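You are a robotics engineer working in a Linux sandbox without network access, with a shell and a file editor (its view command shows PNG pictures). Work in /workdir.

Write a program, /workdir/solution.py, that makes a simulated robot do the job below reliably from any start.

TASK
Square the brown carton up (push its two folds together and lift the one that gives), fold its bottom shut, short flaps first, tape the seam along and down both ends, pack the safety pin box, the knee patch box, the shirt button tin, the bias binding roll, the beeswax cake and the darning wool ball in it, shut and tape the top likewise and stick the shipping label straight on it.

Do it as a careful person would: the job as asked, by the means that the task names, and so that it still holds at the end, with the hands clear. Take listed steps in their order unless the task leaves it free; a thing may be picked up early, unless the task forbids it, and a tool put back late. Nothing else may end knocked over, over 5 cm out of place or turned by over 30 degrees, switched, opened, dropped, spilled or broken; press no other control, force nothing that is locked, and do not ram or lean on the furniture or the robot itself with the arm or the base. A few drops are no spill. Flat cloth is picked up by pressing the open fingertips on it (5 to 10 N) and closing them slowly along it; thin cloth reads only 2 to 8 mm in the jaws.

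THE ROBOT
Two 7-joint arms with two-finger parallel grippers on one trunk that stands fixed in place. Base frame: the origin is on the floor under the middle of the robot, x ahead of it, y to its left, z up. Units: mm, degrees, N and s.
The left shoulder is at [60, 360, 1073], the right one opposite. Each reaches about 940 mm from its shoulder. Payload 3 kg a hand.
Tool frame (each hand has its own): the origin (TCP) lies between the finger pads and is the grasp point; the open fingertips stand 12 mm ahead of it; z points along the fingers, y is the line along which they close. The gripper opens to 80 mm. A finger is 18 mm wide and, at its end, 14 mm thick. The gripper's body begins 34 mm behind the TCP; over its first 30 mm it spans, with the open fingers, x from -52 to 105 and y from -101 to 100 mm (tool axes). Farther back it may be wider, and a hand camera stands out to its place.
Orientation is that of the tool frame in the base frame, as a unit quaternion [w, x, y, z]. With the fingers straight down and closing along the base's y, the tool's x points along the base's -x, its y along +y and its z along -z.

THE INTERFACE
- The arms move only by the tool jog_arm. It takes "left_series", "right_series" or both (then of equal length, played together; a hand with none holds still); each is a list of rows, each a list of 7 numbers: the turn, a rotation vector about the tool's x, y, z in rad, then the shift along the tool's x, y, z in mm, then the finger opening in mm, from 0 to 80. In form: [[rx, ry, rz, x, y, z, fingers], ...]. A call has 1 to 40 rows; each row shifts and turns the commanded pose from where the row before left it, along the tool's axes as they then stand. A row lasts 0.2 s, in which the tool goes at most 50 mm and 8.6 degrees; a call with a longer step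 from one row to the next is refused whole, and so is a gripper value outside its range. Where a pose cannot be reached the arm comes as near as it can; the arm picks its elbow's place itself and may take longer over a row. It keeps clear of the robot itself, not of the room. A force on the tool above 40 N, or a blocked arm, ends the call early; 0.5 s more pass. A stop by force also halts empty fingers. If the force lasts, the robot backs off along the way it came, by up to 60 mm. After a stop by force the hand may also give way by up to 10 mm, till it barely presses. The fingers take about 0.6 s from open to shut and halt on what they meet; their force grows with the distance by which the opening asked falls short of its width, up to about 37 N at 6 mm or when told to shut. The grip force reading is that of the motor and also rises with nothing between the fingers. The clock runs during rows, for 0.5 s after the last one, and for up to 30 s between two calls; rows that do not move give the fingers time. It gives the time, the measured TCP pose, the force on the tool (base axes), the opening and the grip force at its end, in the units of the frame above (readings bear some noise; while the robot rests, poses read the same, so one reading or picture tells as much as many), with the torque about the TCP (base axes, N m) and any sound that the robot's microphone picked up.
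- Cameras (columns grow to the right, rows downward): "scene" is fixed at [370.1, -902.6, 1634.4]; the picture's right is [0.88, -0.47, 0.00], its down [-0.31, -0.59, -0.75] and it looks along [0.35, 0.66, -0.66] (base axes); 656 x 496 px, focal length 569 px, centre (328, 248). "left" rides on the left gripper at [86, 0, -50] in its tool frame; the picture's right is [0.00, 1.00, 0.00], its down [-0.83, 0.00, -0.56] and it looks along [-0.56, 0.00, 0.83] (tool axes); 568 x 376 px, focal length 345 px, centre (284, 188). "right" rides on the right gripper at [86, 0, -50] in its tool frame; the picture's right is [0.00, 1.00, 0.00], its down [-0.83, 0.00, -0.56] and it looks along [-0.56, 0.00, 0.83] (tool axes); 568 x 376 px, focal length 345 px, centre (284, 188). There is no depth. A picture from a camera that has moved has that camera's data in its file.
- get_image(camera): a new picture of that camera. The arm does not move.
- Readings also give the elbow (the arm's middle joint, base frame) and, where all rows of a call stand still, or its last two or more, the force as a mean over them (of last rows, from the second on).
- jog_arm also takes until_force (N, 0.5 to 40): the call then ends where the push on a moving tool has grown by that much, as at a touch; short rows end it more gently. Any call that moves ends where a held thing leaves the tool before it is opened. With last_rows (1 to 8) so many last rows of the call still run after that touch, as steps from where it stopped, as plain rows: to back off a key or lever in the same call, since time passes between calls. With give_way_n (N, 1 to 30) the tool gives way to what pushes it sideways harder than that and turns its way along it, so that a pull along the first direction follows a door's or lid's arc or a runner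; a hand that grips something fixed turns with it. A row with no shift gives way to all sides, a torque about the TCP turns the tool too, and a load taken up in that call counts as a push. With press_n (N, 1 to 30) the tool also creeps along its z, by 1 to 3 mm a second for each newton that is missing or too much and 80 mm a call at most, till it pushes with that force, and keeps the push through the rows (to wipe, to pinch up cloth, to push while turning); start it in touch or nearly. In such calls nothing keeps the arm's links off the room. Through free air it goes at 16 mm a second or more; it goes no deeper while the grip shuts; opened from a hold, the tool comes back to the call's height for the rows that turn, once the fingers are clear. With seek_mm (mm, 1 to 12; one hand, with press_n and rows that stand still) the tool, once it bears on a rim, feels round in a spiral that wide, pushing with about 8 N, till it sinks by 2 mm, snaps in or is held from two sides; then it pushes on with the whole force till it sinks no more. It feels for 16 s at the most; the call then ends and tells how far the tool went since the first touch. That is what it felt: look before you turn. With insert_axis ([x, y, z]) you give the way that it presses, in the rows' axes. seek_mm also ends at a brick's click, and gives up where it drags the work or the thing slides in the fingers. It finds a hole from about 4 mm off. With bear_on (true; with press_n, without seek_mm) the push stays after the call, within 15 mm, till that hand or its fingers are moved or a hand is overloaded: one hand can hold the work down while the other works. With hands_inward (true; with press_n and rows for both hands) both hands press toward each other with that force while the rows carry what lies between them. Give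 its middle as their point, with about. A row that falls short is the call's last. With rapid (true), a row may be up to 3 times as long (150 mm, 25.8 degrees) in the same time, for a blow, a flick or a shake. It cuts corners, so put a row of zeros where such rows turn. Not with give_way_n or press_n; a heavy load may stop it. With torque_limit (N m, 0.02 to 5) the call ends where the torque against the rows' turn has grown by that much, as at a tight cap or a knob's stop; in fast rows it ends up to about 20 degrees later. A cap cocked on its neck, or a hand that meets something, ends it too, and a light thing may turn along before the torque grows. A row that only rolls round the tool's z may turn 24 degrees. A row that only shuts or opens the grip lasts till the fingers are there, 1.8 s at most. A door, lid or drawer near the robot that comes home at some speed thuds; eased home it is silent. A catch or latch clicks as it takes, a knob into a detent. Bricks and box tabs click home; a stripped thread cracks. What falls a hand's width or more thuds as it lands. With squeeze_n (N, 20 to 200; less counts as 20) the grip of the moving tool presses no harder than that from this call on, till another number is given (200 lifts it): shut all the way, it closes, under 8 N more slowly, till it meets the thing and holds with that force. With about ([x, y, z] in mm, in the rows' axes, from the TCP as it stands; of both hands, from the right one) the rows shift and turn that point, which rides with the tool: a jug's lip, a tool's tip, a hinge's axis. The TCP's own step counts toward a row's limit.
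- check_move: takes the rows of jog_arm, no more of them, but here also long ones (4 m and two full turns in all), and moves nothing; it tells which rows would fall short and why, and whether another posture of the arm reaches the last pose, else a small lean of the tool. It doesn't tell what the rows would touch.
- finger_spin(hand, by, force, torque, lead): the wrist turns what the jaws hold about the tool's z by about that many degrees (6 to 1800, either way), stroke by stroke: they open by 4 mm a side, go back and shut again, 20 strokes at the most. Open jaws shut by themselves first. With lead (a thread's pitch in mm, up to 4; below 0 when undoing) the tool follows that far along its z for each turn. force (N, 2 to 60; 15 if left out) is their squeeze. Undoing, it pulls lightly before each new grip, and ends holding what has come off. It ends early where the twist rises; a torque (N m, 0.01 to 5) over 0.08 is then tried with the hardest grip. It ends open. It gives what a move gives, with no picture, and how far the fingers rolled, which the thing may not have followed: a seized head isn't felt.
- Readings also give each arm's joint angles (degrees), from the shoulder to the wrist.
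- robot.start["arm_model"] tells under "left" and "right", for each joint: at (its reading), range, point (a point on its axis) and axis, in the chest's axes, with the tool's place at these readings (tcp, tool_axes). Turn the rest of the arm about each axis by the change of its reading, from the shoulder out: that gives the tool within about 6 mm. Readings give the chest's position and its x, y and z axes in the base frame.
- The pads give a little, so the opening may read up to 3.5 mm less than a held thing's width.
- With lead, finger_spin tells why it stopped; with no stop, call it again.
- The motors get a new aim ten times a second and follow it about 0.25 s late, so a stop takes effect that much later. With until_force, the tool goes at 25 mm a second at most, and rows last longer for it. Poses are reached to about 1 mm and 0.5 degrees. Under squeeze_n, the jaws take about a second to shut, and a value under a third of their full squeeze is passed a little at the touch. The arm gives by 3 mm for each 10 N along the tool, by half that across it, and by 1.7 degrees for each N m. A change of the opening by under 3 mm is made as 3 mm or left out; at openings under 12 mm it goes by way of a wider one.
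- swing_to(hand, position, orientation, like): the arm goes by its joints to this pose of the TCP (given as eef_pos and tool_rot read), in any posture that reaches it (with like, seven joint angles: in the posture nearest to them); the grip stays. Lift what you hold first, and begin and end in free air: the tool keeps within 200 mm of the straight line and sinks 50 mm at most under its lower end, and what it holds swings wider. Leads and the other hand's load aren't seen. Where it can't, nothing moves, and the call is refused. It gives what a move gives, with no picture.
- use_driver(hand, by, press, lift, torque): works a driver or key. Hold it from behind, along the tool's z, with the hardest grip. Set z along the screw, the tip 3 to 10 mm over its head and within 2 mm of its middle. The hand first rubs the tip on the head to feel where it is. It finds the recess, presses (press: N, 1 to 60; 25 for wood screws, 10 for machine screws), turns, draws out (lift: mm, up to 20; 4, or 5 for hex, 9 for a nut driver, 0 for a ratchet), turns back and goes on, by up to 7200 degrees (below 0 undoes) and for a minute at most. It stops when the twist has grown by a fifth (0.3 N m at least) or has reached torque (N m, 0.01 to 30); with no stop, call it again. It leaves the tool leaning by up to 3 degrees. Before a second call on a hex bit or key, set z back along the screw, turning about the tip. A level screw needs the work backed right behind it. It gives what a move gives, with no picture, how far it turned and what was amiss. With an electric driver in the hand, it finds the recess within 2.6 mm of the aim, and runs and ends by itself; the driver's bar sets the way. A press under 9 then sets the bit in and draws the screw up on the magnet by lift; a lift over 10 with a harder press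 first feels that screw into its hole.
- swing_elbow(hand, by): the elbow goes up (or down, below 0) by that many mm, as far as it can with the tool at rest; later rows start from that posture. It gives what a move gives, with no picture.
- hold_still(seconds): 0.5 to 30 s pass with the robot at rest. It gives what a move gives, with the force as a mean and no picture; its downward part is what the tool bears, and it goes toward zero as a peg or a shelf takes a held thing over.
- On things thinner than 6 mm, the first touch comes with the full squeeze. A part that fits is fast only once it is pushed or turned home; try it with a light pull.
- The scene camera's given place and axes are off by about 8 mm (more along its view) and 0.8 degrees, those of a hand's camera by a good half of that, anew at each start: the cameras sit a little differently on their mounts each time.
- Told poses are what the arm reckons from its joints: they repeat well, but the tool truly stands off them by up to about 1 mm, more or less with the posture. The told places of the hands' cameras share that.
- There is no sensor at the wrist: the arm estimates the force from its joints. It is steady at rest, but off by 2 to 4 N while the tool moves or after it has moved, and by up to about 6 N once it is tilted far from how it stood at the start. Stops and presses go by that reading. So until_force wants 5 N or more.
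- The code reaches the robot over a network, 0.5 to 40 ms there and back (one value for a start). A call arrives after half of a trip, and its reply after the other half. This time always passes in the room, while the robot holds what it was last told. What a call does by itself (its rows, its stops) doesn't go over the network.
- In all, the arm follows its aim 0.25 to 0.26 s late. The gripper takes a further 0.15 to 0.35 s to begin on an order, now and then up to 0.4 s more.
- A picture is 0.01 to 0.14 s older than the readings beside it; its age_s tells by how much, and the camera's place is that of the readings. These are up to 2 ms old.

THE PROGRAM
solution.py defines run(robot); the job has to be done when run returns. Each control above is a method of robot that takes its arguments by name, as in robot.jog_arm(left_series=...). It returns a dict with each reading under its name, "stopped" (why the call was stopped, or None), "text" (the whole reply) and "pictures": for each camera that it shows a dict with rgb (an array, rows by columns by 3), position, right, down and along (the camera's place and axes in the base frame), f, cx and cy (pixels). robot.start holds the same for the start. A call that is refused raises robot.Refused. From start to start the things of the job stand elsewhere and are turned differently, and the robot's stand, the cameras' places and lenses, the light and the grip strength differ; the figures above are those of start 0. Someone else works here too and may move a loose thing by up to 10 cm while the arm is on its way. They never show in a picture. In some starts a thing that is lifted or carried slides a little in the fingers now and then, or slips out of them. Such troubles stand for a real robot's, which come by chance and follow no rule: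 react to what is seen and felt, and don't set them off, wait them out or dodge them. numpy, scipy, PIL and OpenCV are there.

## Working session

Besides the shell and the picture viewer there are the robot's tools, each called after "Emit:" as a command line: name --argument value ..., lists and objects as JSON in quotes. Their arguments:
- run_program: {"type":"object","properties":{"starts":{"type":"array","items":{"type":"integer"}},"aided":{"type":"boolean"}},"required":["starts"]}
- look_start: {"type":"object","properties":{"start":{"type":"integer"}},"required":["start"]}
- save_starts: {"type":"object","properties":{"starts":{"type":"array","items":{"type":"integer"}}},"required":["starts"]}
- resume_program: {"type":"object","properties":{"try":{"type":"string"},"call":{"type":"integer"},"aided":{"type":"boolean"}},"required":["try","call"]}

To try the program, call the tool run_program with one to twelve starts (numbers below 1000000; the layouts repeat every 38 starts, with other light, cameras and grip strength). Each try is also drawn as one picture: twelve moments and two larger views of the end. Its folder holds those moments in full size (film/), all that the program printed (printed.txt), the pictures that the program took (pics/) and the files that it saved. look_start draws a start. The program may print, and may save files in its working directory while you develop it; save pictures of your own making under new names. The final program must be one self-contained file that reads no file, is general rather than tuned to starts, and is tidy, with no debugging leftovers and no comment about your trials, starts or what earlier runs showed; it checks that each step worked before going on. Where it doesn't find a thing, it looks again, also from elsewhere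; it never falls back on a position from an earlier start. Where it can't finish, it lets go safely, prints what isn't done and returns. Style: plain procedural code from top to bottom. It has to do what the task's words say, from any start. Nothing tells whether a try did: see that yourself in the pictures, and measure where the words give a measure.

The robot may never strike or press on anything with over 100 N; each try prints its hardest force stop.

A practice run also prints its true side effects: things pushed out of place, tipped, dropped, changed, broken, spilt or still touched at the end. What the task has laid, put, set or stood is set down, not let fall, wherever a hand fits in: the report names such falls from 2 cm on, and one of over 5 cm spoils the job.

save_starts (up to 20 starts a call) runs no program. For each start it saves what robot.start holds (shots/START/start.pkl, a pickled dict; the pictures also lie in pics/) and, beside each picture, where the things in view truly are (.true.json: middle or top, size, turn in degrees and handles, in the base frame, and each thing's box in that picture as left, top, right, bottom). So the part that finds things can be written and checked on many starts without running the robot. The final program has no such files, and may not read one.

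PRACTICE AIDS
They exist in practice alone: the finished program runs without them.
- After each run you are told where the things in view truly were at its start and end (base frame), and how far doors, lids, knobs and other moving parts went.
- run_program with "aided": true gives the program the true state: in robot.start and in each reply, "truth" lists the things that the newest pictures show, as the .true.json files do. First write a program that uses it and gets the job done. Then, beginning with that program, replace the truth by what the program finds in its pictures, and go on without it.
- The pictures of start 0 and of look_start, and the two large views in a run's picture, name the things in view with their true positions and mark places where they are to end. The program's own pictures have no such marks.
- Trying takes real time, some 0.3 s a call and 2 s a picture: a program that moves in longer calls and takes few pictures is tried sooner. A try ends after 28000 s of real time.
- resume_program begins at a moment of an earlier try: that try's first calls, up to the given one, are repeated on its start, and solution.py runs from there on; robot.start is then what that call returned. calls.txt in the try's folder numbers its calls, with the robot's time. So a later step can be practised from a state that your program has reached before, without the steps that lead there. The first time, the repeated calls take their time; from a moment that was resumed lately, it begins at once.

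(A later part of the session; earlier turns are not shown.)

View /tmp/m.png

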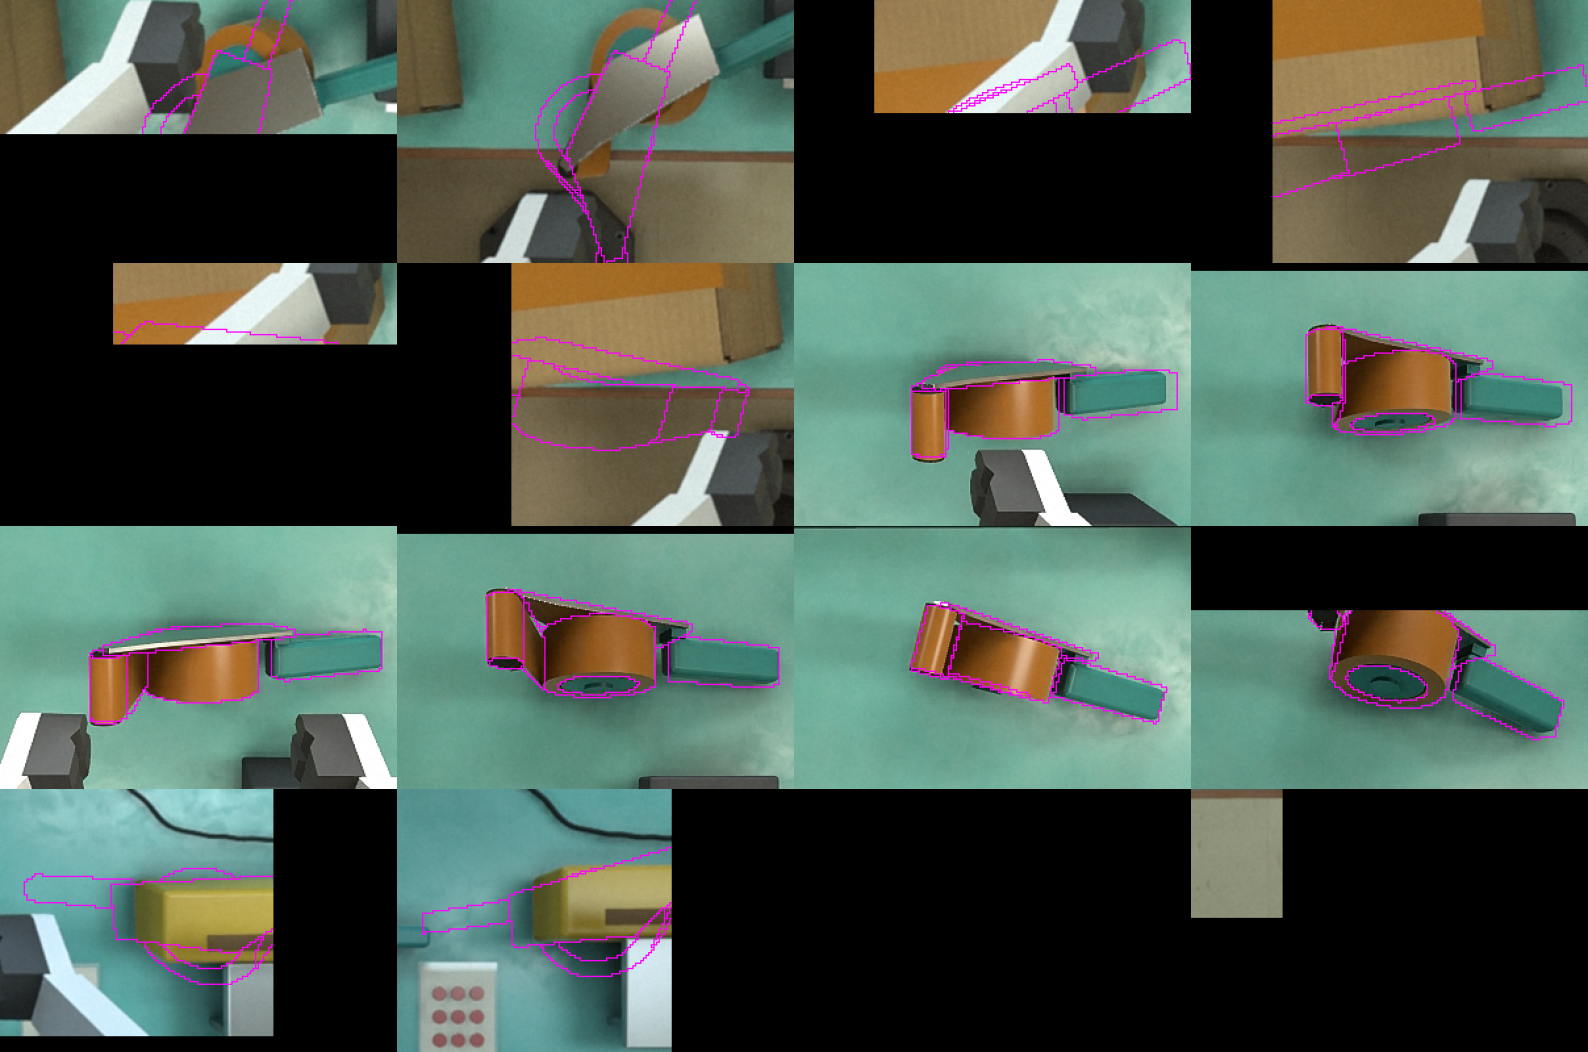

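```bash
cd /workdir; ls; wc -l src/*.py; cat src/a_core.py
```

```text
__pycache__
b.sh
crop.sh
dev
ex.sh
l.sh
lg.sh
mk.sh
pics
runs
shots
solution.py
src
src_v1
src_v2
src_v3
src_v4
src_v5
start0
two.sh
  341 src/a_core.py
  314 src/b_vision.py
  144 src/c_find.py
  885 src/d_job.py
    3 src/dev_cfg.py
   55 src/dev_log.py
   30 src/dev_run.py
   19 src/dev_survey.py
 1791 total
"""Squares a flat carton up, shuts and tapes its bottom, packs it, shuts and tapes its top and labels it.

Units are mm, degrees and N. A pose is (position, rotation matrix) in the base frame, a waypoint is a pose
with an optional finger opening, and a place is (x, y, yaw) of a thing on the bench.
"""
import contextlib
import itertools
import math

import cv2
import numpy as np
from scipy import ndimage
from scipy.optimize import least_squares
from scipy.spatial.transform import Rotation

X, Y, Z = np.eye(3)
HANDS = ("left", "right")
SIDE = {"left": 1, "right": -1}
SHOULDER = {hand: np.array([60.0, 360 * SIDE[hand], 1073]) for hand in HANDS}
WRIST, REACH = 207, 780                               # from the TCP back to the wrist, and an easy reach from the shoulder to it

BENCH = 880.0
TRAY_FLOOR = BENCH + 5
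LABEL_LEVEL = BENCH + 75
BOTTOM_HINGE, BOTTOM = BENCH + 163.5, BENCH + 168     # short flaps' creases and the shut face, bottom up
TOP_HINGE, TOP = BENCH + 91.5, BENCH + 95             # the same, upright

# Points and directions in the tool frame
TIP = np.array([0.0, 0.0, 12.0])
TIP_EDGE = np.array([-9.0, 0.0, 12.0])                # the fingertips' edge away from the camera
ROLLER = np.array([-185.5, -31.5, 14.5])              # the held tape gun's roller
HAND_BODY = np.array([(x, y, z) for x, half in ((-18, 101), (18, 101), (-52, 20), (105, 14))
                      for y in (-half, 0, half) for z in (-40, -170)])
CAMERA_AT = np.array([86.0, 0.0, -50.0])
CAMERA_ALONG = np.array([-0.563, 0.0, 0.8265])

ROUND = range(0, 360, 10)
ITEMS = {   # grips: the directions, in the item's axes, along which the fingers may lie, and its width between them
    "safety pin box": dict(height=22, stack=1, grips=[(0, 44), (90, 62), (180, 44), (270, 62)]),
    "knee patch box": dict(height=26, stack=-1, grips=[(0, 48), (90, 66), (180, 48), (270, 66)]),
    "shirt button tin": dict(height=24, stack=1, grips=[(yaw, 50) for yaw in ROUND]),
    "bias binding roll": dict(height=28, stack=-1, grips=[(yaw, 50) for yaw in ROUND]),
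    "beeswax cake": dict(height=22, stack=-1, grips=[(yaw, 42) for yaw in range(30, 360, 60)]),
    "darning wool ball": dict(height=32, stack=1, grips=[(yaw, 52) for yaw in ROUND]),
}

CELL = 4                                              # the map of the bench that pictures are laid on
MAP_X, MAP_Y = np.arange(300, 1040, CELL), np.arange(-800, 720, CELL)

state = {}


class Trouble(Exception):
    """A step did not work."""


class Miss(Trouble):
    """The fingers missed or met a thing; the step can be tried again."""


class Slip(Miss):
    """A thing slipped out of the fingers."""


def need(condition, otherwise, kind=Trouble):
    if not condition:
        raise kind(otherwise)


# ---------------------------------------------------------------- geometry

def sin(degrees):
    return math.sin(math.radians(degrees))


def cos(degrees):
    return math.cos(math.radians(degrees))


def vec(*numbers):
    return np.array(numbers, float)


def unit(v):
    return v / np.linalg.norm(v)


def heading(yaw):
    return vec(cos(yaw), sin(yaw), 0)


def yaw_of(v):
    return math.degrees(math.atan2(v[1], v[0]))


def wrap(angle, period=360):
    return (angle + period / 2) % period - period / 2


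def turn(axis, degrees):
    return Rotation.from_rotvec(unit(axis) * math.radians(degrees)).as_matrix()


def spot(place, x, y, z):
    """The point at x, y in a place's own axes, at height z."""
    return vec(place[0], place[1], z) + heading(place[2]) * x + heading(place[2] + 90) * y


def sides(place):
    """A place's x and y axes. A carton's x runs across it, away from the robot, and its y along it, to the left."""
    return heading(place[2]), heading(place[2] + 90)


def axes(z, x):
    """The tool's orientation with these z and x axes."""
    return np.column_stack([x, np.cross(z, x), z])


def lean(toward, degrees, camera=-1):
    """Fingers down and leaning toward a level direction, the camera on that side (1) or on the other (-1)."""
    return axes(toward * sin(degrees) - Z * cos(degrees), camera * (toward * cos(degrees) + Z * sin(degrees)))


def put(local, point, R, *opening):
    """The waypoint that puts a point of the tool frame at a point of the room."""
    return (point - R @ np.asarray(local, float), R, *opening)


def shifted(waypoint, by):
    return (waypoint[0] + by, *waypoint[1:])


def at_height(waypoint, z):
    return shifted(waypoint, Z * (z - waypoint[0][2]))


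def within_reach(hand, waypoint):
    """The waypoint, drawn toward the shoulder if the arm would have to stretch for it."""
    arm = waypoint[0] - waypoint[1][:, 2] * WRIST - SHOULDER[hand]
    return shifted(waypoint, -unit(arm) * max(0, np.linalg.norm(arm) - REACH))


# ---------------------------------------------------------------- moving the arms

def begin(robot):
    state.clear()
    state.update(robot=robot, reading=robot.start, chest=np.array(robot.start["chest position"], float))
    state["model"] = {hand: {key: np.array(value, float) for key, value in robot.start["arm_model"][hand].items()}
                      for hand in HANDS}
    state["aim"] = {hand: pose(hand) for hand in HANDS}
    state["opening"] = {hand: 80.0 for hand in HANDS}
    state["mount"] = {hand: np.zeros(6) for hand in HANDS}
    state["level"] = {stack: BENCH + 3.5 for stack in (1, -1)}
    state.update(edge=0, flaps=np.zeros(4), sounds="", shear=0, taped=None, unpacked=list(ITEMS))


def pose(hand):
    w, x, y, z = state["reading"][hand + "_tool_rot"]
    return np.array(state["reading"][hand + "_eef_pos"], float), Rotation.from_quat([x, y, z, w]).as_matrix()


def aim(hand):
    return state["aim"][hand]


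def force(hand):
    return np.array(state["reading"][hand + "_ft_force"], float)


def gap(hand):
    return state["reading"][hand + "_finger_gap"]


def joints(hand):
    return np.array(state["reading"][hand + "_joint angles"], float)


def heard():
    """What the microphone has picked up since the last time of asking."""
    sounds, state["sounds"] = state["sounds"], ""
    return sounds


def row_steps(ways, mm, deg, starts):
    """Cuts the hands' ways into rows of at most mm and deg, keeping the hands in step from waypoint to waypoint."""
    steps = {hand: [(*starts[hand][:2], state["opening"][hand])] for hand in ways}
    for i in range(max(map(len, ways.values()))):
        legs, count = {}, 1
        for hand, way in ways.items():
            p, R, opening = steps[hand][-1]
            goal = way[min(i, len(way) - 1)]
            spin = Rotation.from_matrix(R.T @ goal[1]).as_rotvec()
            legs[hand] = p, R, goal[0] - p, spin, goal[2] if len(goal) > 2 else opening
            count = max(count, math.ceil(np.linalg.norm(goal[0] - p) / mm), math.ceil(np.degrees(np.linalg.norm(spin)) / deg))
        for hand, (p, R, shift, spin, opening) in legs.items():
            steps[hand] += [(p + shift * k / count, R @ Rotation.from_rotvec(spin * k / count).as_matrix(), opening)
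                            for k in range(1, count + 1)]
    return steps


def took(reading):
    """Keeps the reading after a move. Returns False where until_force ended the move early."""
    state["reading"], stopped = reading, reading["stopped"]
    state["sounds"] += "".join(line for line in reading["text"].splitlines() if line.startswith("heard"))
    if stopped:
        state["aim"] = {hand: pose(hand) for hand in HANDS}
        if "left the tool" in stopped:
            state["opening"].update({hand: max(gap(hand), 30) for hand in HANDS if hand + " hand" in stopped})
            raise Slip("a thing slipped out of the fingers")
        need("as was asked" in stopped, "a hand met something", Miss)
    return not stopped


def move(left=None, right=None, mm=35.0, deg=7.0, **options):
    """Moves the hands through lists of waypoints. Returns False where until_force ended the move early."""
    steps = row_steps({hand: way for hand, way in zip(HANDS, (left, right)) if way}, mm, deg, state["aim"])
    for first in range(1, len(next(iter(steps.values()))), 40):
        series = {}
        for hand, way in steps.items():
            part = [aim(hand)] + way[first:first + 40]
            series[hand + "_series"] = [
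                [float(v) for v in (*Rotation.from_matrix(a[1].T @ b[1]).as_rotvec(), *(a[1].T @ (b[0] - a[0])), b[2])]
                for a, b in zip(part, part[1:])]
            state["aim"][hand], state["opening"][hand] = part[-1][:2], part[-1][2]
        if not took(state["robot"].jog_arm(**series, **options)):
            return False
        for hand in steps:
            if hand + " hand out of reach" in state["reading"]["text"]:
                shortfall, state["aim"][hand] = np.linalg.norm(aim(hand)[0] - pose(hand)[0]), pose(hand)
                need(shortfall < 12, "a pose was out of reach", Miss)
    return True


def fingers(hand, opening, **options):
    move(**{hand: [(*aim(hand), opening)] * (4 if opening else 1)}, **options)


def arm_shape(hand, angles, goal):
    """How far the tool is from a pose at these joint angles, how each joint changes that, and the elbow's inward swing."""
    model = state["model"][hand]
    turns = Rotation.from_rotvec(model["axis"] * np.radians(angles - model["at"])[:, None]).as_matrix()
    R, shift, points, spindles = np.eye(3), state["chest"], [], []
    for joint_turn, point, axis in zip(turns, model["point"], model["axis"]):
        points.append(R @ point + shift)
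        spindles.append(R @ axis)
        R = R @ joint_turn
        shift = points[-1] - R @ point
    tcp, points, spindles = R @ model["tcp"] + shift, np.array(points), np.array(spindles)
    miss = np.r_[tcp - goal[0], 200 * Rotation.from_matrix(R @ model["tool_axes"].T @ goal[1].T).as_rotvec()]
    slope = np.radians(np.hstack([np.cross(spindles, tcp - points), 200 * spindles]).T)
    reach, upper_arm = unit(points[5] - points[1]), points[3] - points[1]
    up = unit(Z - reach * reach[2])
    return miss, slope, math.degrees(math.atan2(SIDE[hand] * upper_arm @ np.cross(reach, up), upper_arm @ up))


def postures(hand, goal, elbow):
    """Sets of joint angles that reach a pose with the elbow near that swing."""
    low, high = state["model"][hand]["range"].T

    def misses(angles):
        miss, _, swung = arm_shape(hand, angles, goal)
        return np.r_[miss, wrap(swung - elbow) / 20, (angles - (low + high) / 2) / 500]

    bearing = yaw_of(goal[0] - 200 * goal[1][:, 2] - SHOULDER[hand]) * -SIDE[hand]
    found = []
    for twist, roll in itertools.product((-100, 0, 100), (-130, 40)):
        seed = np.clip(vec(bearing, 15, 0, 95, twist, 70, roll), low + 9, high - 9)
        fit = least_squares(misses, seed, bounds=(low + 8, high - 8), ftol=1e-4, max_nfev=40)
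        mirrored = np.r_[wrap(fit.x[0] + 180), -fit.x[1], wrap(fit.x[2] + 180), fit.x[3:]]
        for angles in (fit.x, mirrored):
            if np.linalg.norm(fit.fun[:6]) < 2 and all(np.abs(angles - other).max() > 5 for other in found):
                found.append(angles)
    return found


def comfort(hand, angles, way, elbow):
    """How well a posture suits a way: joints that stay clear of their stops and keep up, an elbow that ends near its swing."""
    low, high = state["model"][hand]["range"].T
    room, lag, travel = 25, 0, np.abs(angles - joints(hand))[:3].max()
    for goal in row_steps({hand: way}, 25, 6, {hand: way[0]})[hand]:
        for _ in range(2):
            miss, slope, swung = arm_shape(hand, angles, goal)
            angles = angles - slope.T @ np.linalg.solve(slope @ slope.T + 0.02 * np.eye(6), miss)
        room, lag = min(room, *(angles - low), *(high - angles)), max(lag, np.linalg.norm(miss))
    return min(room, 30 - 3 * lag) + 3 * min(room - 8, 0) - abs(wrap(swung - elbow)) / 4 - travel / 30


def swing_like(hand, goal, angles):
    """Takes a hand to a pose by its joints, in the posture nearest to these angles. Returns whether it could."""
    x, y, z, w = Rotation.from_matrix(goal[1]).as_quat()
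    try:
        reading = state["robot"].swing_to(hand=hand, position=goal[0].tolist(), orientation=[w, x, y, z], like=list(angles))
    except state["robot"].Refused:
        return False
    state["aim"][hand] = goal[:2]
    return took(reading)


def swing_straight(hand, goal, then=(), elbow=0, allowed=lambda angles: True):
    """Swings a hand to a pose, in a posture that suits the way it then has to go. Returns whether it could."""
    choices = []
    for change in (0, 25, -25, 50, -50):
        choices += [(comfort(hand, angles, [goal, *then], elbow), list(angles))
                    for angles in filter(allowed, postures(hand, goal, elbow + change))]
        if choices and max(choices)[0] > 12:
            break
    need(choices, "no posture reaches a pose")
    return any(swing_like(hand, goal, angles) for _, angles in sorted(choices, reverse=True)[:4])


def swing(hand, goal, *how):
    """Swings a hand through free air to a pose, if need be by way of a pose higher up and nearer to the shoulder."""
    if swing_straight(hand, goal, *how):
        return
    higher = at_height(((aim(hand)[0] + goal[0] + SHOULDER[hand] + X * 450) / 3, lean(X, 0)), 1230)
    if not swing_straight(hand, higher):
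        move(**{hand: [within_reach(hand, waypoint) for waypoint in (at_height(aim(hand), 1230), (higher[0], aim(hand)[1]))]})
    need(swing_straight(hand, goal, *how) or swing_straight(hand, higher) and swing_straight(hand, goal, *how),
         "the arm found no way to a pose")


def park(hand):
    swing(hand, (vec(420, 430 * SIDE[hand], 1230), lean(X, 0)))


def back_off(hand):
    """Sets down what the fingers hold, opens them, draws them back as far as the arm can and lifts the hand."""
    if state["opening"][hand] == 0 and gap(hand) > 1.5:
        with contextlib.suppress(Miss):
            move(**{hand: [at_height(aim(hand), BENCH + 15)]}, mm=5, until_force=6)
    fingers(hand, min(max(gap(hand) + 12, 30), 80))
    if aim(hand)[0][2] < 1150:
        with contextlib.suppress(Miss):
            move(**{hand: [shifted(aim(hand), -aim(hand)[1][:, 2] * 60)]}, mm=20)
        move(**{hand: [at_height(shifted(aim(hand), unit(SHOULDER[hand] - aim(hand)[0]) * 50), 1160)]}, mm=20)


def face(hand, target, distance, R):
    """Turns a hand's camera on a point from that far off, or from as near to there as the arm reaches."""
    swing(hand, within_reach(hand, put(CAMERA_AT + CAMERA_ALONG * distance, target, R)))
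```

```bash
cd /workdir; cat src/b_vision.py
```

```text
# ---------------------------------------------------------------- shapes, as lists of convex parts

def block(xs, ys, zs):
    return np.array([(x, y, z) for x in xs for y in ys for z in zs], float)


def prism(x, y, radii, zs, corners=24):
    return np.array([(x + r * sin(a), y + r * cos(a), z) for r, z in zip(radii, zs) for a in np.arange(corners) * 360 / corners])


def placed(parts, place):
    """Takes parts from a thing's own axes, with heights over the bench, into the room."""
    return [part @ turn(Z, place[2]).T + vec(place[0], place[1], BENCH) for part in parts]


def carton_parts(form, shear, flaps):
    """The carton's twelve panels. The flaps at the end that is worked on lean in by their angles: near, right, far, left."""
    side = vec(sin(shear), -cos(shear), 0) * 150.5
    corners = [vec(-75.25, 110, 0), vec(-75.25, -110, 0)]
    corners += [corner + side for corner in corners[::-1]]
    other_end = 0 if form in ("flat", "lying", "sleeve", "bottom up") else 90
    parts = []
    for i, angle in enumerate(flaps):
        a, b = corners[i], corners[(i + 1) % 4]
        run, half = unit(b - a), (46, 42)[i % 2]
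        outside = np.cross(run, Z)
        parts.append([end + Z * z + outside * t for end in (a, b) for z in (-half, half) for t in (0, 3.5)])
        for up, bend in ((Z, angle), (-Z, other_end)):
            length, face = up * cos(bend) - outside * sin(bend), outside * cos(bend) + up * sin(bend)
            parts.append([end + up * half + length * r + face * t for end in (a + run * 2.5, b - run * 2.5)
                          for r in (0, 75) for t in (0, 3.5)])
    parts = np.array(parts)
    if form in ("flat", "lying"):
        return parts[..., ::-1] * (-1, 1, 1) + (0, 75, 78.75)
    if form == "on its side":
        return parts[..., ::-1] * (-1, 1, 1) + (0, 0, 78.75)
    return parts + Z * (121 if other_end == 0 else 49.5)


GUN_ROLL, GUN_ROLLER = prism(36.6, 9.1, (54.8, 54.8), (5, 54)), prism(140.2, -50, (13, 13), (5, 53), 12)
GUN_FRAME = np.vstack([block([127], [-44], (5, 54)), block([70], [52], (5, 54)),
                       block([0], [-39], (0, 5)), block([135], [-49], (0, 5))])
GUN_HANDLE = block((-154, -94, -34), (-29, -7), (11, 47))
GUN_PLATE = np.vstack([block([x], [y], (0, 5)) for x, y in ((-42, -34), (-42, 24), (68, 24), (143, -46), (136, -56), (66, -39))])
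GUN_STRAND = np.vstack([block([x], [y], (5, 54)) for x, y in ((127, -44), (83, 38), (123, -48))])
GUN_MIDDLE = vec(36.6, 9.1, 29.5)
GUN_LOOKS = [   # the gun's parts with their colours and their layers, from the plate up
    ("metal", 0, GUN_PLATE), ("teal", 1, prism(36.6, 9.1, [38], [5])), ("dark", 1, prism(140.2, -50, [13], [5], 12)),
    ("teal", 2, GUN_HANDLE), ("tape", 2, GUN_ROLL), ("tape", 2, GUN_STRAND), ("tape", 2, GUN_ROLLER),
    ("teal", 3, prism(36.6, 9.1, [38], [54])), ("dark", 3, prism(140.2, -50, [13], [54], 12)),
]
FEEDER = block((-57, 86), (-59, 59), (0, 75))         # in the label's axes, with the label's overhanging end
HELD_LABEL = [block((-19, 57), (-38, 38), (95, 95.2)), np.vstack([block([-19], (-38, 38), [95]), block([-39], (-38, 38), [127])])]
THINGS = {   # colour, parts, and the angle after which the thing looks the same again
    "safety pin box": ("red", [block((-31, 31), (-22, 22), (5, 27))], 180),
    "knee patch box": ("green", [block((-33, 33), (-24, 24), (5, 31))], 180),
    "shirt button tin": ("blue", [prism(0, 0, (23.5, 25), (5, 29))], 1),
    "bias binding roll": ("pink", [prism(0, 0, (24, 24.5), (5, 33))], 1),
    "beeswax cake": ("yellow", [prism(0, 0, (24.5, 20.7), (5, 27), 6)], 60),
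    "darning wool ball": ("grey", [prism(0, 0, (20, 26.5, 26.5, 20), (5, 15, 27, 37))], 1),
    "tray": ("brown", [block((-150, 150), (-100, 100), (0, 14))], 180),
    "tape gun": ("brown or black", [GUN_ROLL, GUN_ROLLER, GUN_FRAME], 360),
    "label": ("white", [block((-57, 57), (-38, 38), (75, 75.2))], 180),
    "flat carton": ("brown", [block((-121, 121), (-185, 185), (0, 10))], 180),
}
MARKS = {    # points at which a thing shows a colour of its own; the gun's hub is of the bench's colour
    "tape gun": [("brown", prism(36.6, 9.1, [46], [54])), ("bench", prism(36.6, 9.1, [26], [54])),
                 ("dim", prism(140.2, -50, [6], [53]))],
}


# ---------------------------------------------------------------- seeing

def photo(hand):
    """A picture from a hand's camera, with a mask for each colour that matters."""
    view = {key: np.asarray(value) for key, value in state["robot"].get_image(camera=hand)["pictures"][hand].items()}
    return coloured({**view, "hand": hand}, gap(hand))


def coloured(view, opening):
    smooth = cv2.GaussianBlur(view["rgb"].astype(np.float32) / 255, (0, 0), 0.7)
    hue, strength, light = cv2.split(cv2.cvtColor(smooth, cv2.COLOR_RGB2HSV))
    hue = (hue + 60) % 360 - 60
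    rows, columns = np.indices(hue.shape)
    clear = (rows < 268) | (np.abs(columns - view["cx"]) < opening * 1.7 - 40)

    def tint(low, high, least):
        return (hue > low) & (hue < high) & (strength > least)

    def solid(mask):
        return ndimage.binary_fill_holes(cv2.morphologyEx(mask.astype(np.uint8), cv2.MORPH_CLOSE, np.ones((5, 5))))

    bench = tint(135, 205, 0.09) & clear
    sample = bench & (hue > 150)
    bench_hue, bench_strength, bench_light = (np.median([hue[sample], strength[sample], light[sample]], axis=1)
                                              if sample.sum() > 2000 else (170, 0.37, 0.6))
    light /= bench_light
    brown, dark, white = tint(0, 75, 0.12), (light < 0.45) & clear, solid((strength < 0.15) & (light > 0.95))
    feeder = ndimage.binary_erosion((light < 0.72) & (strength < 0.28) & clear, iterations=3)
    masks = {"bench": bench, "brown": brown, "dark": dark, "dim": light < 0.68, "brown or black": brown | dark,
             "tape": tint(15, 42, 0.3), "teal": bench & (strength > bench_strength + 0.12), "blue": solid(tint(205, 250, 0.3)),
             "red": solid(tint(-8, 14, 0.28)), "pink": solid(tint(-55, 10, 0.13) & (strength < 0.55)),
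             "green": solid(ndimage.binary_opening(tint(75, bench_hue - 25, 0.13), np.ones((3, 3)))),
             "yellow": solid(tint(33, 62, 0.64 - (hue - 35) / 60)), "grey": (strength < 0.22) & (light < 1.1), "pale": white,
             "white": ndimage.binary_propagation(white & ndimage.binary_dilation(feeder, iterations=8), mask=white)}
    return {**view, "clear": clear, "masks": {name: mask & clear for name, mask in masks.items()}}


def project(view, points, mount=None):
    """Pixels of points in the room. mount is how far the camera is shifted (mm) and turned (degrees) on its hand."""
    mount = state["mount"][view["hand"]] if mount is None else mount
    seen = (points - view["position"]) @ np.column_stack([view["right"], view["down"], view["along"]]) - mount[:3]
    seen = seen - np.cross(np.radians(mount[3:]), seen)
    return seen[..., :2] / np.maximum(seen[..., 2:], 20) * view["f"] + (view["cx"] - 0.5, view["cy"] - 0.5)


def read(mask, pixels):
    return ndimage.map_coordinates(mask.astype(np.float32), [pixels[..., 1], pixels[..., 0]], order=1)


def shows(views, colour, points):
    """The share of the points in view that have a colour."""
    pixels = [project(view, points) for view in views]
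    seen = sum(read(view["clear"], at).sum() for view, at in zip(views, pixels))
    return sum(read(view["masks"][colour], at).sum() for view, at in zip(views, pixels)) / max(seen, 1)


def top_view(views, colour, height):
    """A map of the bench at a height: 1 where the pictures show the colour, -1 where they show another, else 0."""
    cells = np.dstack([*np.meshgrid(MAP_X, MAP_Y, indexing="ij"), np.full((len(MAP_X), len(MAP_Y)), BENCH + height)])
    pixels = [project(view, cells) for view in views]
    seen = sum(read(view["clear"], at) for view, at in zip(views, pixels))
    shown = sum(read(view["masks"][colour], at) for view, at in zip(views, pixels))
    return ((2 * shown - seen) / np.maximum(seen, 1)).astype(np.float32)


def patterns(name, yaw):
    """Weights on the map for a thing at a yaw: for its footprint's rim against the surroundings, and for each of its marks."""
    parts = THINGS[name][1]
    half = int(np.linalg.norm(np.vstack(parts)[:, :2], axis=1).max() / CELL) + 8
    inside = np.zeros((2 * half + 1,) * 2, np.uint8)
    for part in placed(parts, (0, 0, yaw)):
        cv2.fillConvexPoly(inside, cv2.convexHull(np.round(part[:, 1::-1] / CELL + half).astype(np.int32)), 1)
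    rim = inside - cv2.erode(inside, np.ones((7, 7)))
    around = cv2.dilate(inside, np.ones((7, 7))) - inside
    marks = [np.histogram2d(*points[:, :2].T / CELL, len(inside), [(-half - 0.5, half + 0.5)] * 2)[0] / len(points)
             for points in placed([points for _, points in MARKS.get(name, [])], (0, 0, yaw))]
    return [rim / rim.sum() - around / around.sum(), *marks]


def likely_places(name, views, near, within):
    """Three places near a point at which a thing's footprint fits its colour, with none of that colour round it."""
    colour, parts, period = THINGS[name]
    charts = [top_view(views, colour, parts[0][:, 2].max() - 4)]
    charts += [top_view(views, mark, points[0, 2]) for mark, points in MARKS.get(name, [])]
    charts[0][MAP_X < state["edge"] - 10] = -1
    yaws = np.arange(0, period, 6)
    fits = [sum(cv2.filter2D(chart, -1, pattern.astype(np.float32), borderType=cv2.BORDER_CONSTANT)
                for chart, pattern in zip(charts, patterns(name, yaw))) for yaw in yaws]
    best, places = np.max(fits, axis=0), []
    best[np.hypot(MAP_X[:, None] - near[0], MAP_Y - near[1]) > within] = -9
    for _ in range(3):
        i, j = np.unravel_index(best.argmax(), best.shape)
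        places.append(vec(MAP_X[i], MAP_Y[j], yaws[np.argmax([fit[i, j] for fit in fits])]))
        best[np.hypot(MAP_X[:, None] - MAP_X[i], MAP_Y - MAP_Y[j]) < 35] = -9
    return places


def silhouette(view, parts):
    """Points on the outline that the parts make in a picture, as weights of their corners, and the outward normals."""
    pixels = [project(view, part) for part in parts]
    cover = np.zeros(view["clear"].shape, np.uint8)
    first, edges = 0, []
    for corners in pixels:
        hull = cv2.convexHull(corners.astype(np.float32), returnPoints=False).ravel()
        cv2.fillConvexPoly(cover, np.round(corners[hull] * 16).astype(np.int32), 1, shift=4)
        for a, b in zip(hull, np.roll(hull, -1)):
            step = corners[b] - corners[a]
            count = min(100, round(np.linalg.norm(step) / 5))
            edges += [(first + a, first + b, (k + 0.5) / count, *unit(vec(step[1], -step[0]))) for k in range(count)]
        first += len(corners)
    edges = np.array(edges).reshape(-1, 5)
    weights = np.zeros((len(edges), first))
    for end, share in ((0, 1 - edges[:, 2]), (1, edges[:, 2])):
        weights[np.arange(len(edges)), edges[:, end].astype(int)] = share
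    points, normals = project(view, weights @ np.vstack(parts)), edges[:, 3:]
    keep = (read(cover, points + 2.5 * normals) < 0.1) & (read(view["clear"], points) > 0.9)
    return weights[keep], normals[keep], points[keep]


def edge_offsets(view, colour, points, normals, reach):
    """How far along each normal the picture passes from the colour to its background; NaN where it does not."""
    steps = np.arange(-reach - 2, reach + 2.1, 0.5)
    pixels = points[:, None] + normals[:, None] * steps[:, None]
    inside = read(view["masks"][colour], pixels)
    outside = read(view["masks"]["bench"] if "brown" in colour else view["clear"] & ~view["masks"][colour], pixels)
    border = (outside[:, 4:-5] < 0.5) & (outside[:, 5:-4] >= 0.5) & (inside[:, :-9] > 0.5) & (outside[:, 9:] > 0.5)
    offsets = np.where(border, steps[4:-5] + 0.25, 1e3)
    nearest = offsets[np.arange(len(points)), np.abs(offsets).argmin(axis=1)]
    return np.where(nearest < 1e3, nearest, np.nan)


def fit_shape(shape, colour, guess, spread, views, calibrate=False):
    """Adjusts a shape's numbers till its outline lies on the pictures' edges. Returns them and the share that then does.

    With calibrate, the cameras' mounts are adjusted along with them."""
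    count = len(guess)
    start = np.r_[guess, 0, np.zeros(12 * calibrate)]
    spread = np.r_[spread, 0.5, np.tile([3, 3, 3, 0.35, 0.35, 0.35], 2 * calibrate)]
    x = start
    for reach in (30, 20, 12, 6, 3, 3):
        parts, targets, total, close = shape(x[:count]), [], 0, 0
        for view in views:
            weights, normals, points = silhouette(view, parts)
            offsets = edge_offsets(view, colour, points, normals, reach)
            found = np.isfinite(offsets)
            targets.append((view, weights[found], normals[found], points[found] + normals[found] * offsets[found, None]))
            near = np.abs(offsets - x[count]) < 2
            plain = sum(read(view["masks"]["bench"], points + normals * off) for off in (-4, 4)) > 0.5
            total, close = total + np.sum(near | plain | ("brown" not in colour)), close + near.sum()

        def misses(numbers):
            corners = np.vstack(shape(numbers[:count]))
            mounts = dict(zip(HANDS, numbers[count + 1:].reshape(-1, 6)))
            return np.concatenate([np.sum((project(view, weights @ corners, mounts.get(view["hand"])) - target) * normals, axis=1)
                                   + numbers[count] for view, weights, normals, target in targets])

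        for _ in range(3):
            miss = misses(x)
            slope = np.column_stack([(misses(x + step) - miss) * 100 for step in np.diag(spread) / 100])
            trust = 0.25 / (1 + (miss / (reach / 3)) ** 2)
            pull = slope.T @ (trust * miss) + (x - start) / spread
            x = x - spread * np.linalg.solve(slope.T * trust @ slope + np.eye(len(x)), pull)
        if calibrate:
            state["mount"] = dict(zip(HANDS, x[count + 1:].reshape(2, 6)))
    return x[:count], close / max(total, 20)


def find_in(name, views, near, within):
    """A thing's place near a point as these pictures show it, or None."""
    colour, parts, period = THINGS[name]
    fits = [fit_shape(lambda x: placed(parts, x), colour, guess, (10, 10, 8 if period > 1 else 0.01), views)
            for guess in likely_places(name, views, near, within)]
    good = [(share - rank / 8, *place) for rank, (place, share) in enumerate(fits) if share > 0.55
            and all(shows(views, mark, *placed([points], place)) > 0.7 for mark, points in MARKS.get(name, []))]
    return vec(*max(good)[1:3], wrap(max(good)[3], period)) if good else None


# ---------------------------------------------------------------- seeing the tape gun in any pose

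def gun_evidence(view, carton):
    """Half-size maps of how well each pixel suits each part of the gun, and an edge. The carton's pixels count for nothing."""
    hidden = np.zeros(view["clear"].shape, np.uint8)
    cv2.fillConvexPoly(hidden, cv2.convexHull(project(view, carton).astype(np.int32)), 1)
    masks = {colour: view["masks"][colour] & (hidden == 0) for colour in ("tape", "bench", "teal", "dark")}
    clear, tape, bench, teal, dark = (mask[::2, ::2] * 1.0 for mask in (view["clear"] & (hidden == 0), *masks.values()))
    gains = {"tape": 2 * tape - 1, "dark": 2 * dark - 1, "teal": teal / 2 + bench - 1,
             "metal": (1 - dark) / 2 - 0.8 * bench - 1.5 * tape}
    slopes = [ndimage.gaussian_gradient_magnitude(layer, 1.2)[::2, ::2] for layer in cv2.split(np.log(view["rgb"] + 20.0))]
    edges = np.minimum(np.max(slopes, axis=0) * 60, 2) - 0.6
    return {**view, "masks": masks, "edges": clear * edges,
            "gains": clear * [0 * tape, *[gains[colour] for colour, *_ in GUN_LOOKS]]}


def gun_picture(view, p, R):
    """Which part each pixel of a half-size picture shows, with the gun's middle at p and its axes at R."""
    eye = (view["position"] - p) @ R + GUN_MIDDLE
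    nearness = [layer * np.sign(eye[2] - 29) - np.linalg.norm(part.mean(axis=0) - eye) / 2000 for _, layer, part in GUN_LOOKS]
    picture = np.zeros(view["edges"].shape, np.uint8)
    for i in np.argsort(nearness):
        pixels = project(view, (GUN_LOOKS[i][2] - GUN_MIDDLE) @ R.T + p)
        cv2.fillConvexPoly(picture, cv2.convexHull(np.round(pixels * 4).astype(np.int32)), int(i) + 1, shift=3)
    return picture


def gun_score(views, p, R):
    """How well the pictures agree with the gun in a pose."""
    total = 0
    for view in views:
        picture = gun_picture(view, p, R)
        border = cv2.dilate(picture, np.ones((2, 2))) > cv2.erode(picture, np.ones((2, 2)))
        total += view["gains"][(picture[picture > 0], *np.nonzero(picture))].sum() + view["edges"][border].sum()
    return total / len(views)


def better_pose(views, p, R, steps):
    """Shifts and turns the gun's pose by ever smaller steps while that raises its score. Returns score and pose."""
    best = gun_score(views, p, R)
    for step in steps:
        before = -math.inf
        while best > before:
            before = best
            for axis, way in itertools.product((X, Y, Z), (step, -step)):
                for other in ((p + axis * way, R), (p, R @ turn(axis, way))):
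                    score = gun_score(views, *other)
                    if score > best:
                        best, (p, R) = score, other
    return best, p, R


def fit_gun(views, carton, near, within):
    """The score and the pose of the gun near a point, tried on both its faces and on both its edges."""
    views = [gun_evidence(view, carton) for view in views]
    chart = ndimage.gaussian_filter(np.maximum(top_view(views, "tape", 45), 0), 8)
    chart[(np.hypot(MAP_X[:, None] - near[0], MAP_Y - near[1]) > within) | (MAP_X[:, None] < state["edge"])] = 0
    peaks = sorted(np.argwhere(chart == ndimage.maximum_filter(chart, 20)), key=lambda cell: -chart[tuple(cell)])[:4]
    fits = []
    for roll, pitch, height in ((0, 0, 30), (180, 0, 30), (-90, -21, 55), (90, 7, 60)):
        guesses = [(vec(MAP_X[i], MAP_Y[j], BENCH + height), turn(Z, yaw) @ turn(X, roll) @ turn(Z, pitch))
                   for i, j in peaks for yaw in range(0, 360, 15)]
        fits += [better_pose(views, *guess, (12, 6)) for guess in sorted(guesses, key=lambda pose: -gun_score(views, *pose))[:4]]
    return max((better_pose(views, p, R, (4, 2, 1)) for _, p, R in sorted(fits, key=lambda fit: -fit[0])[:3]), key=lambda fit: fit[0])
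```

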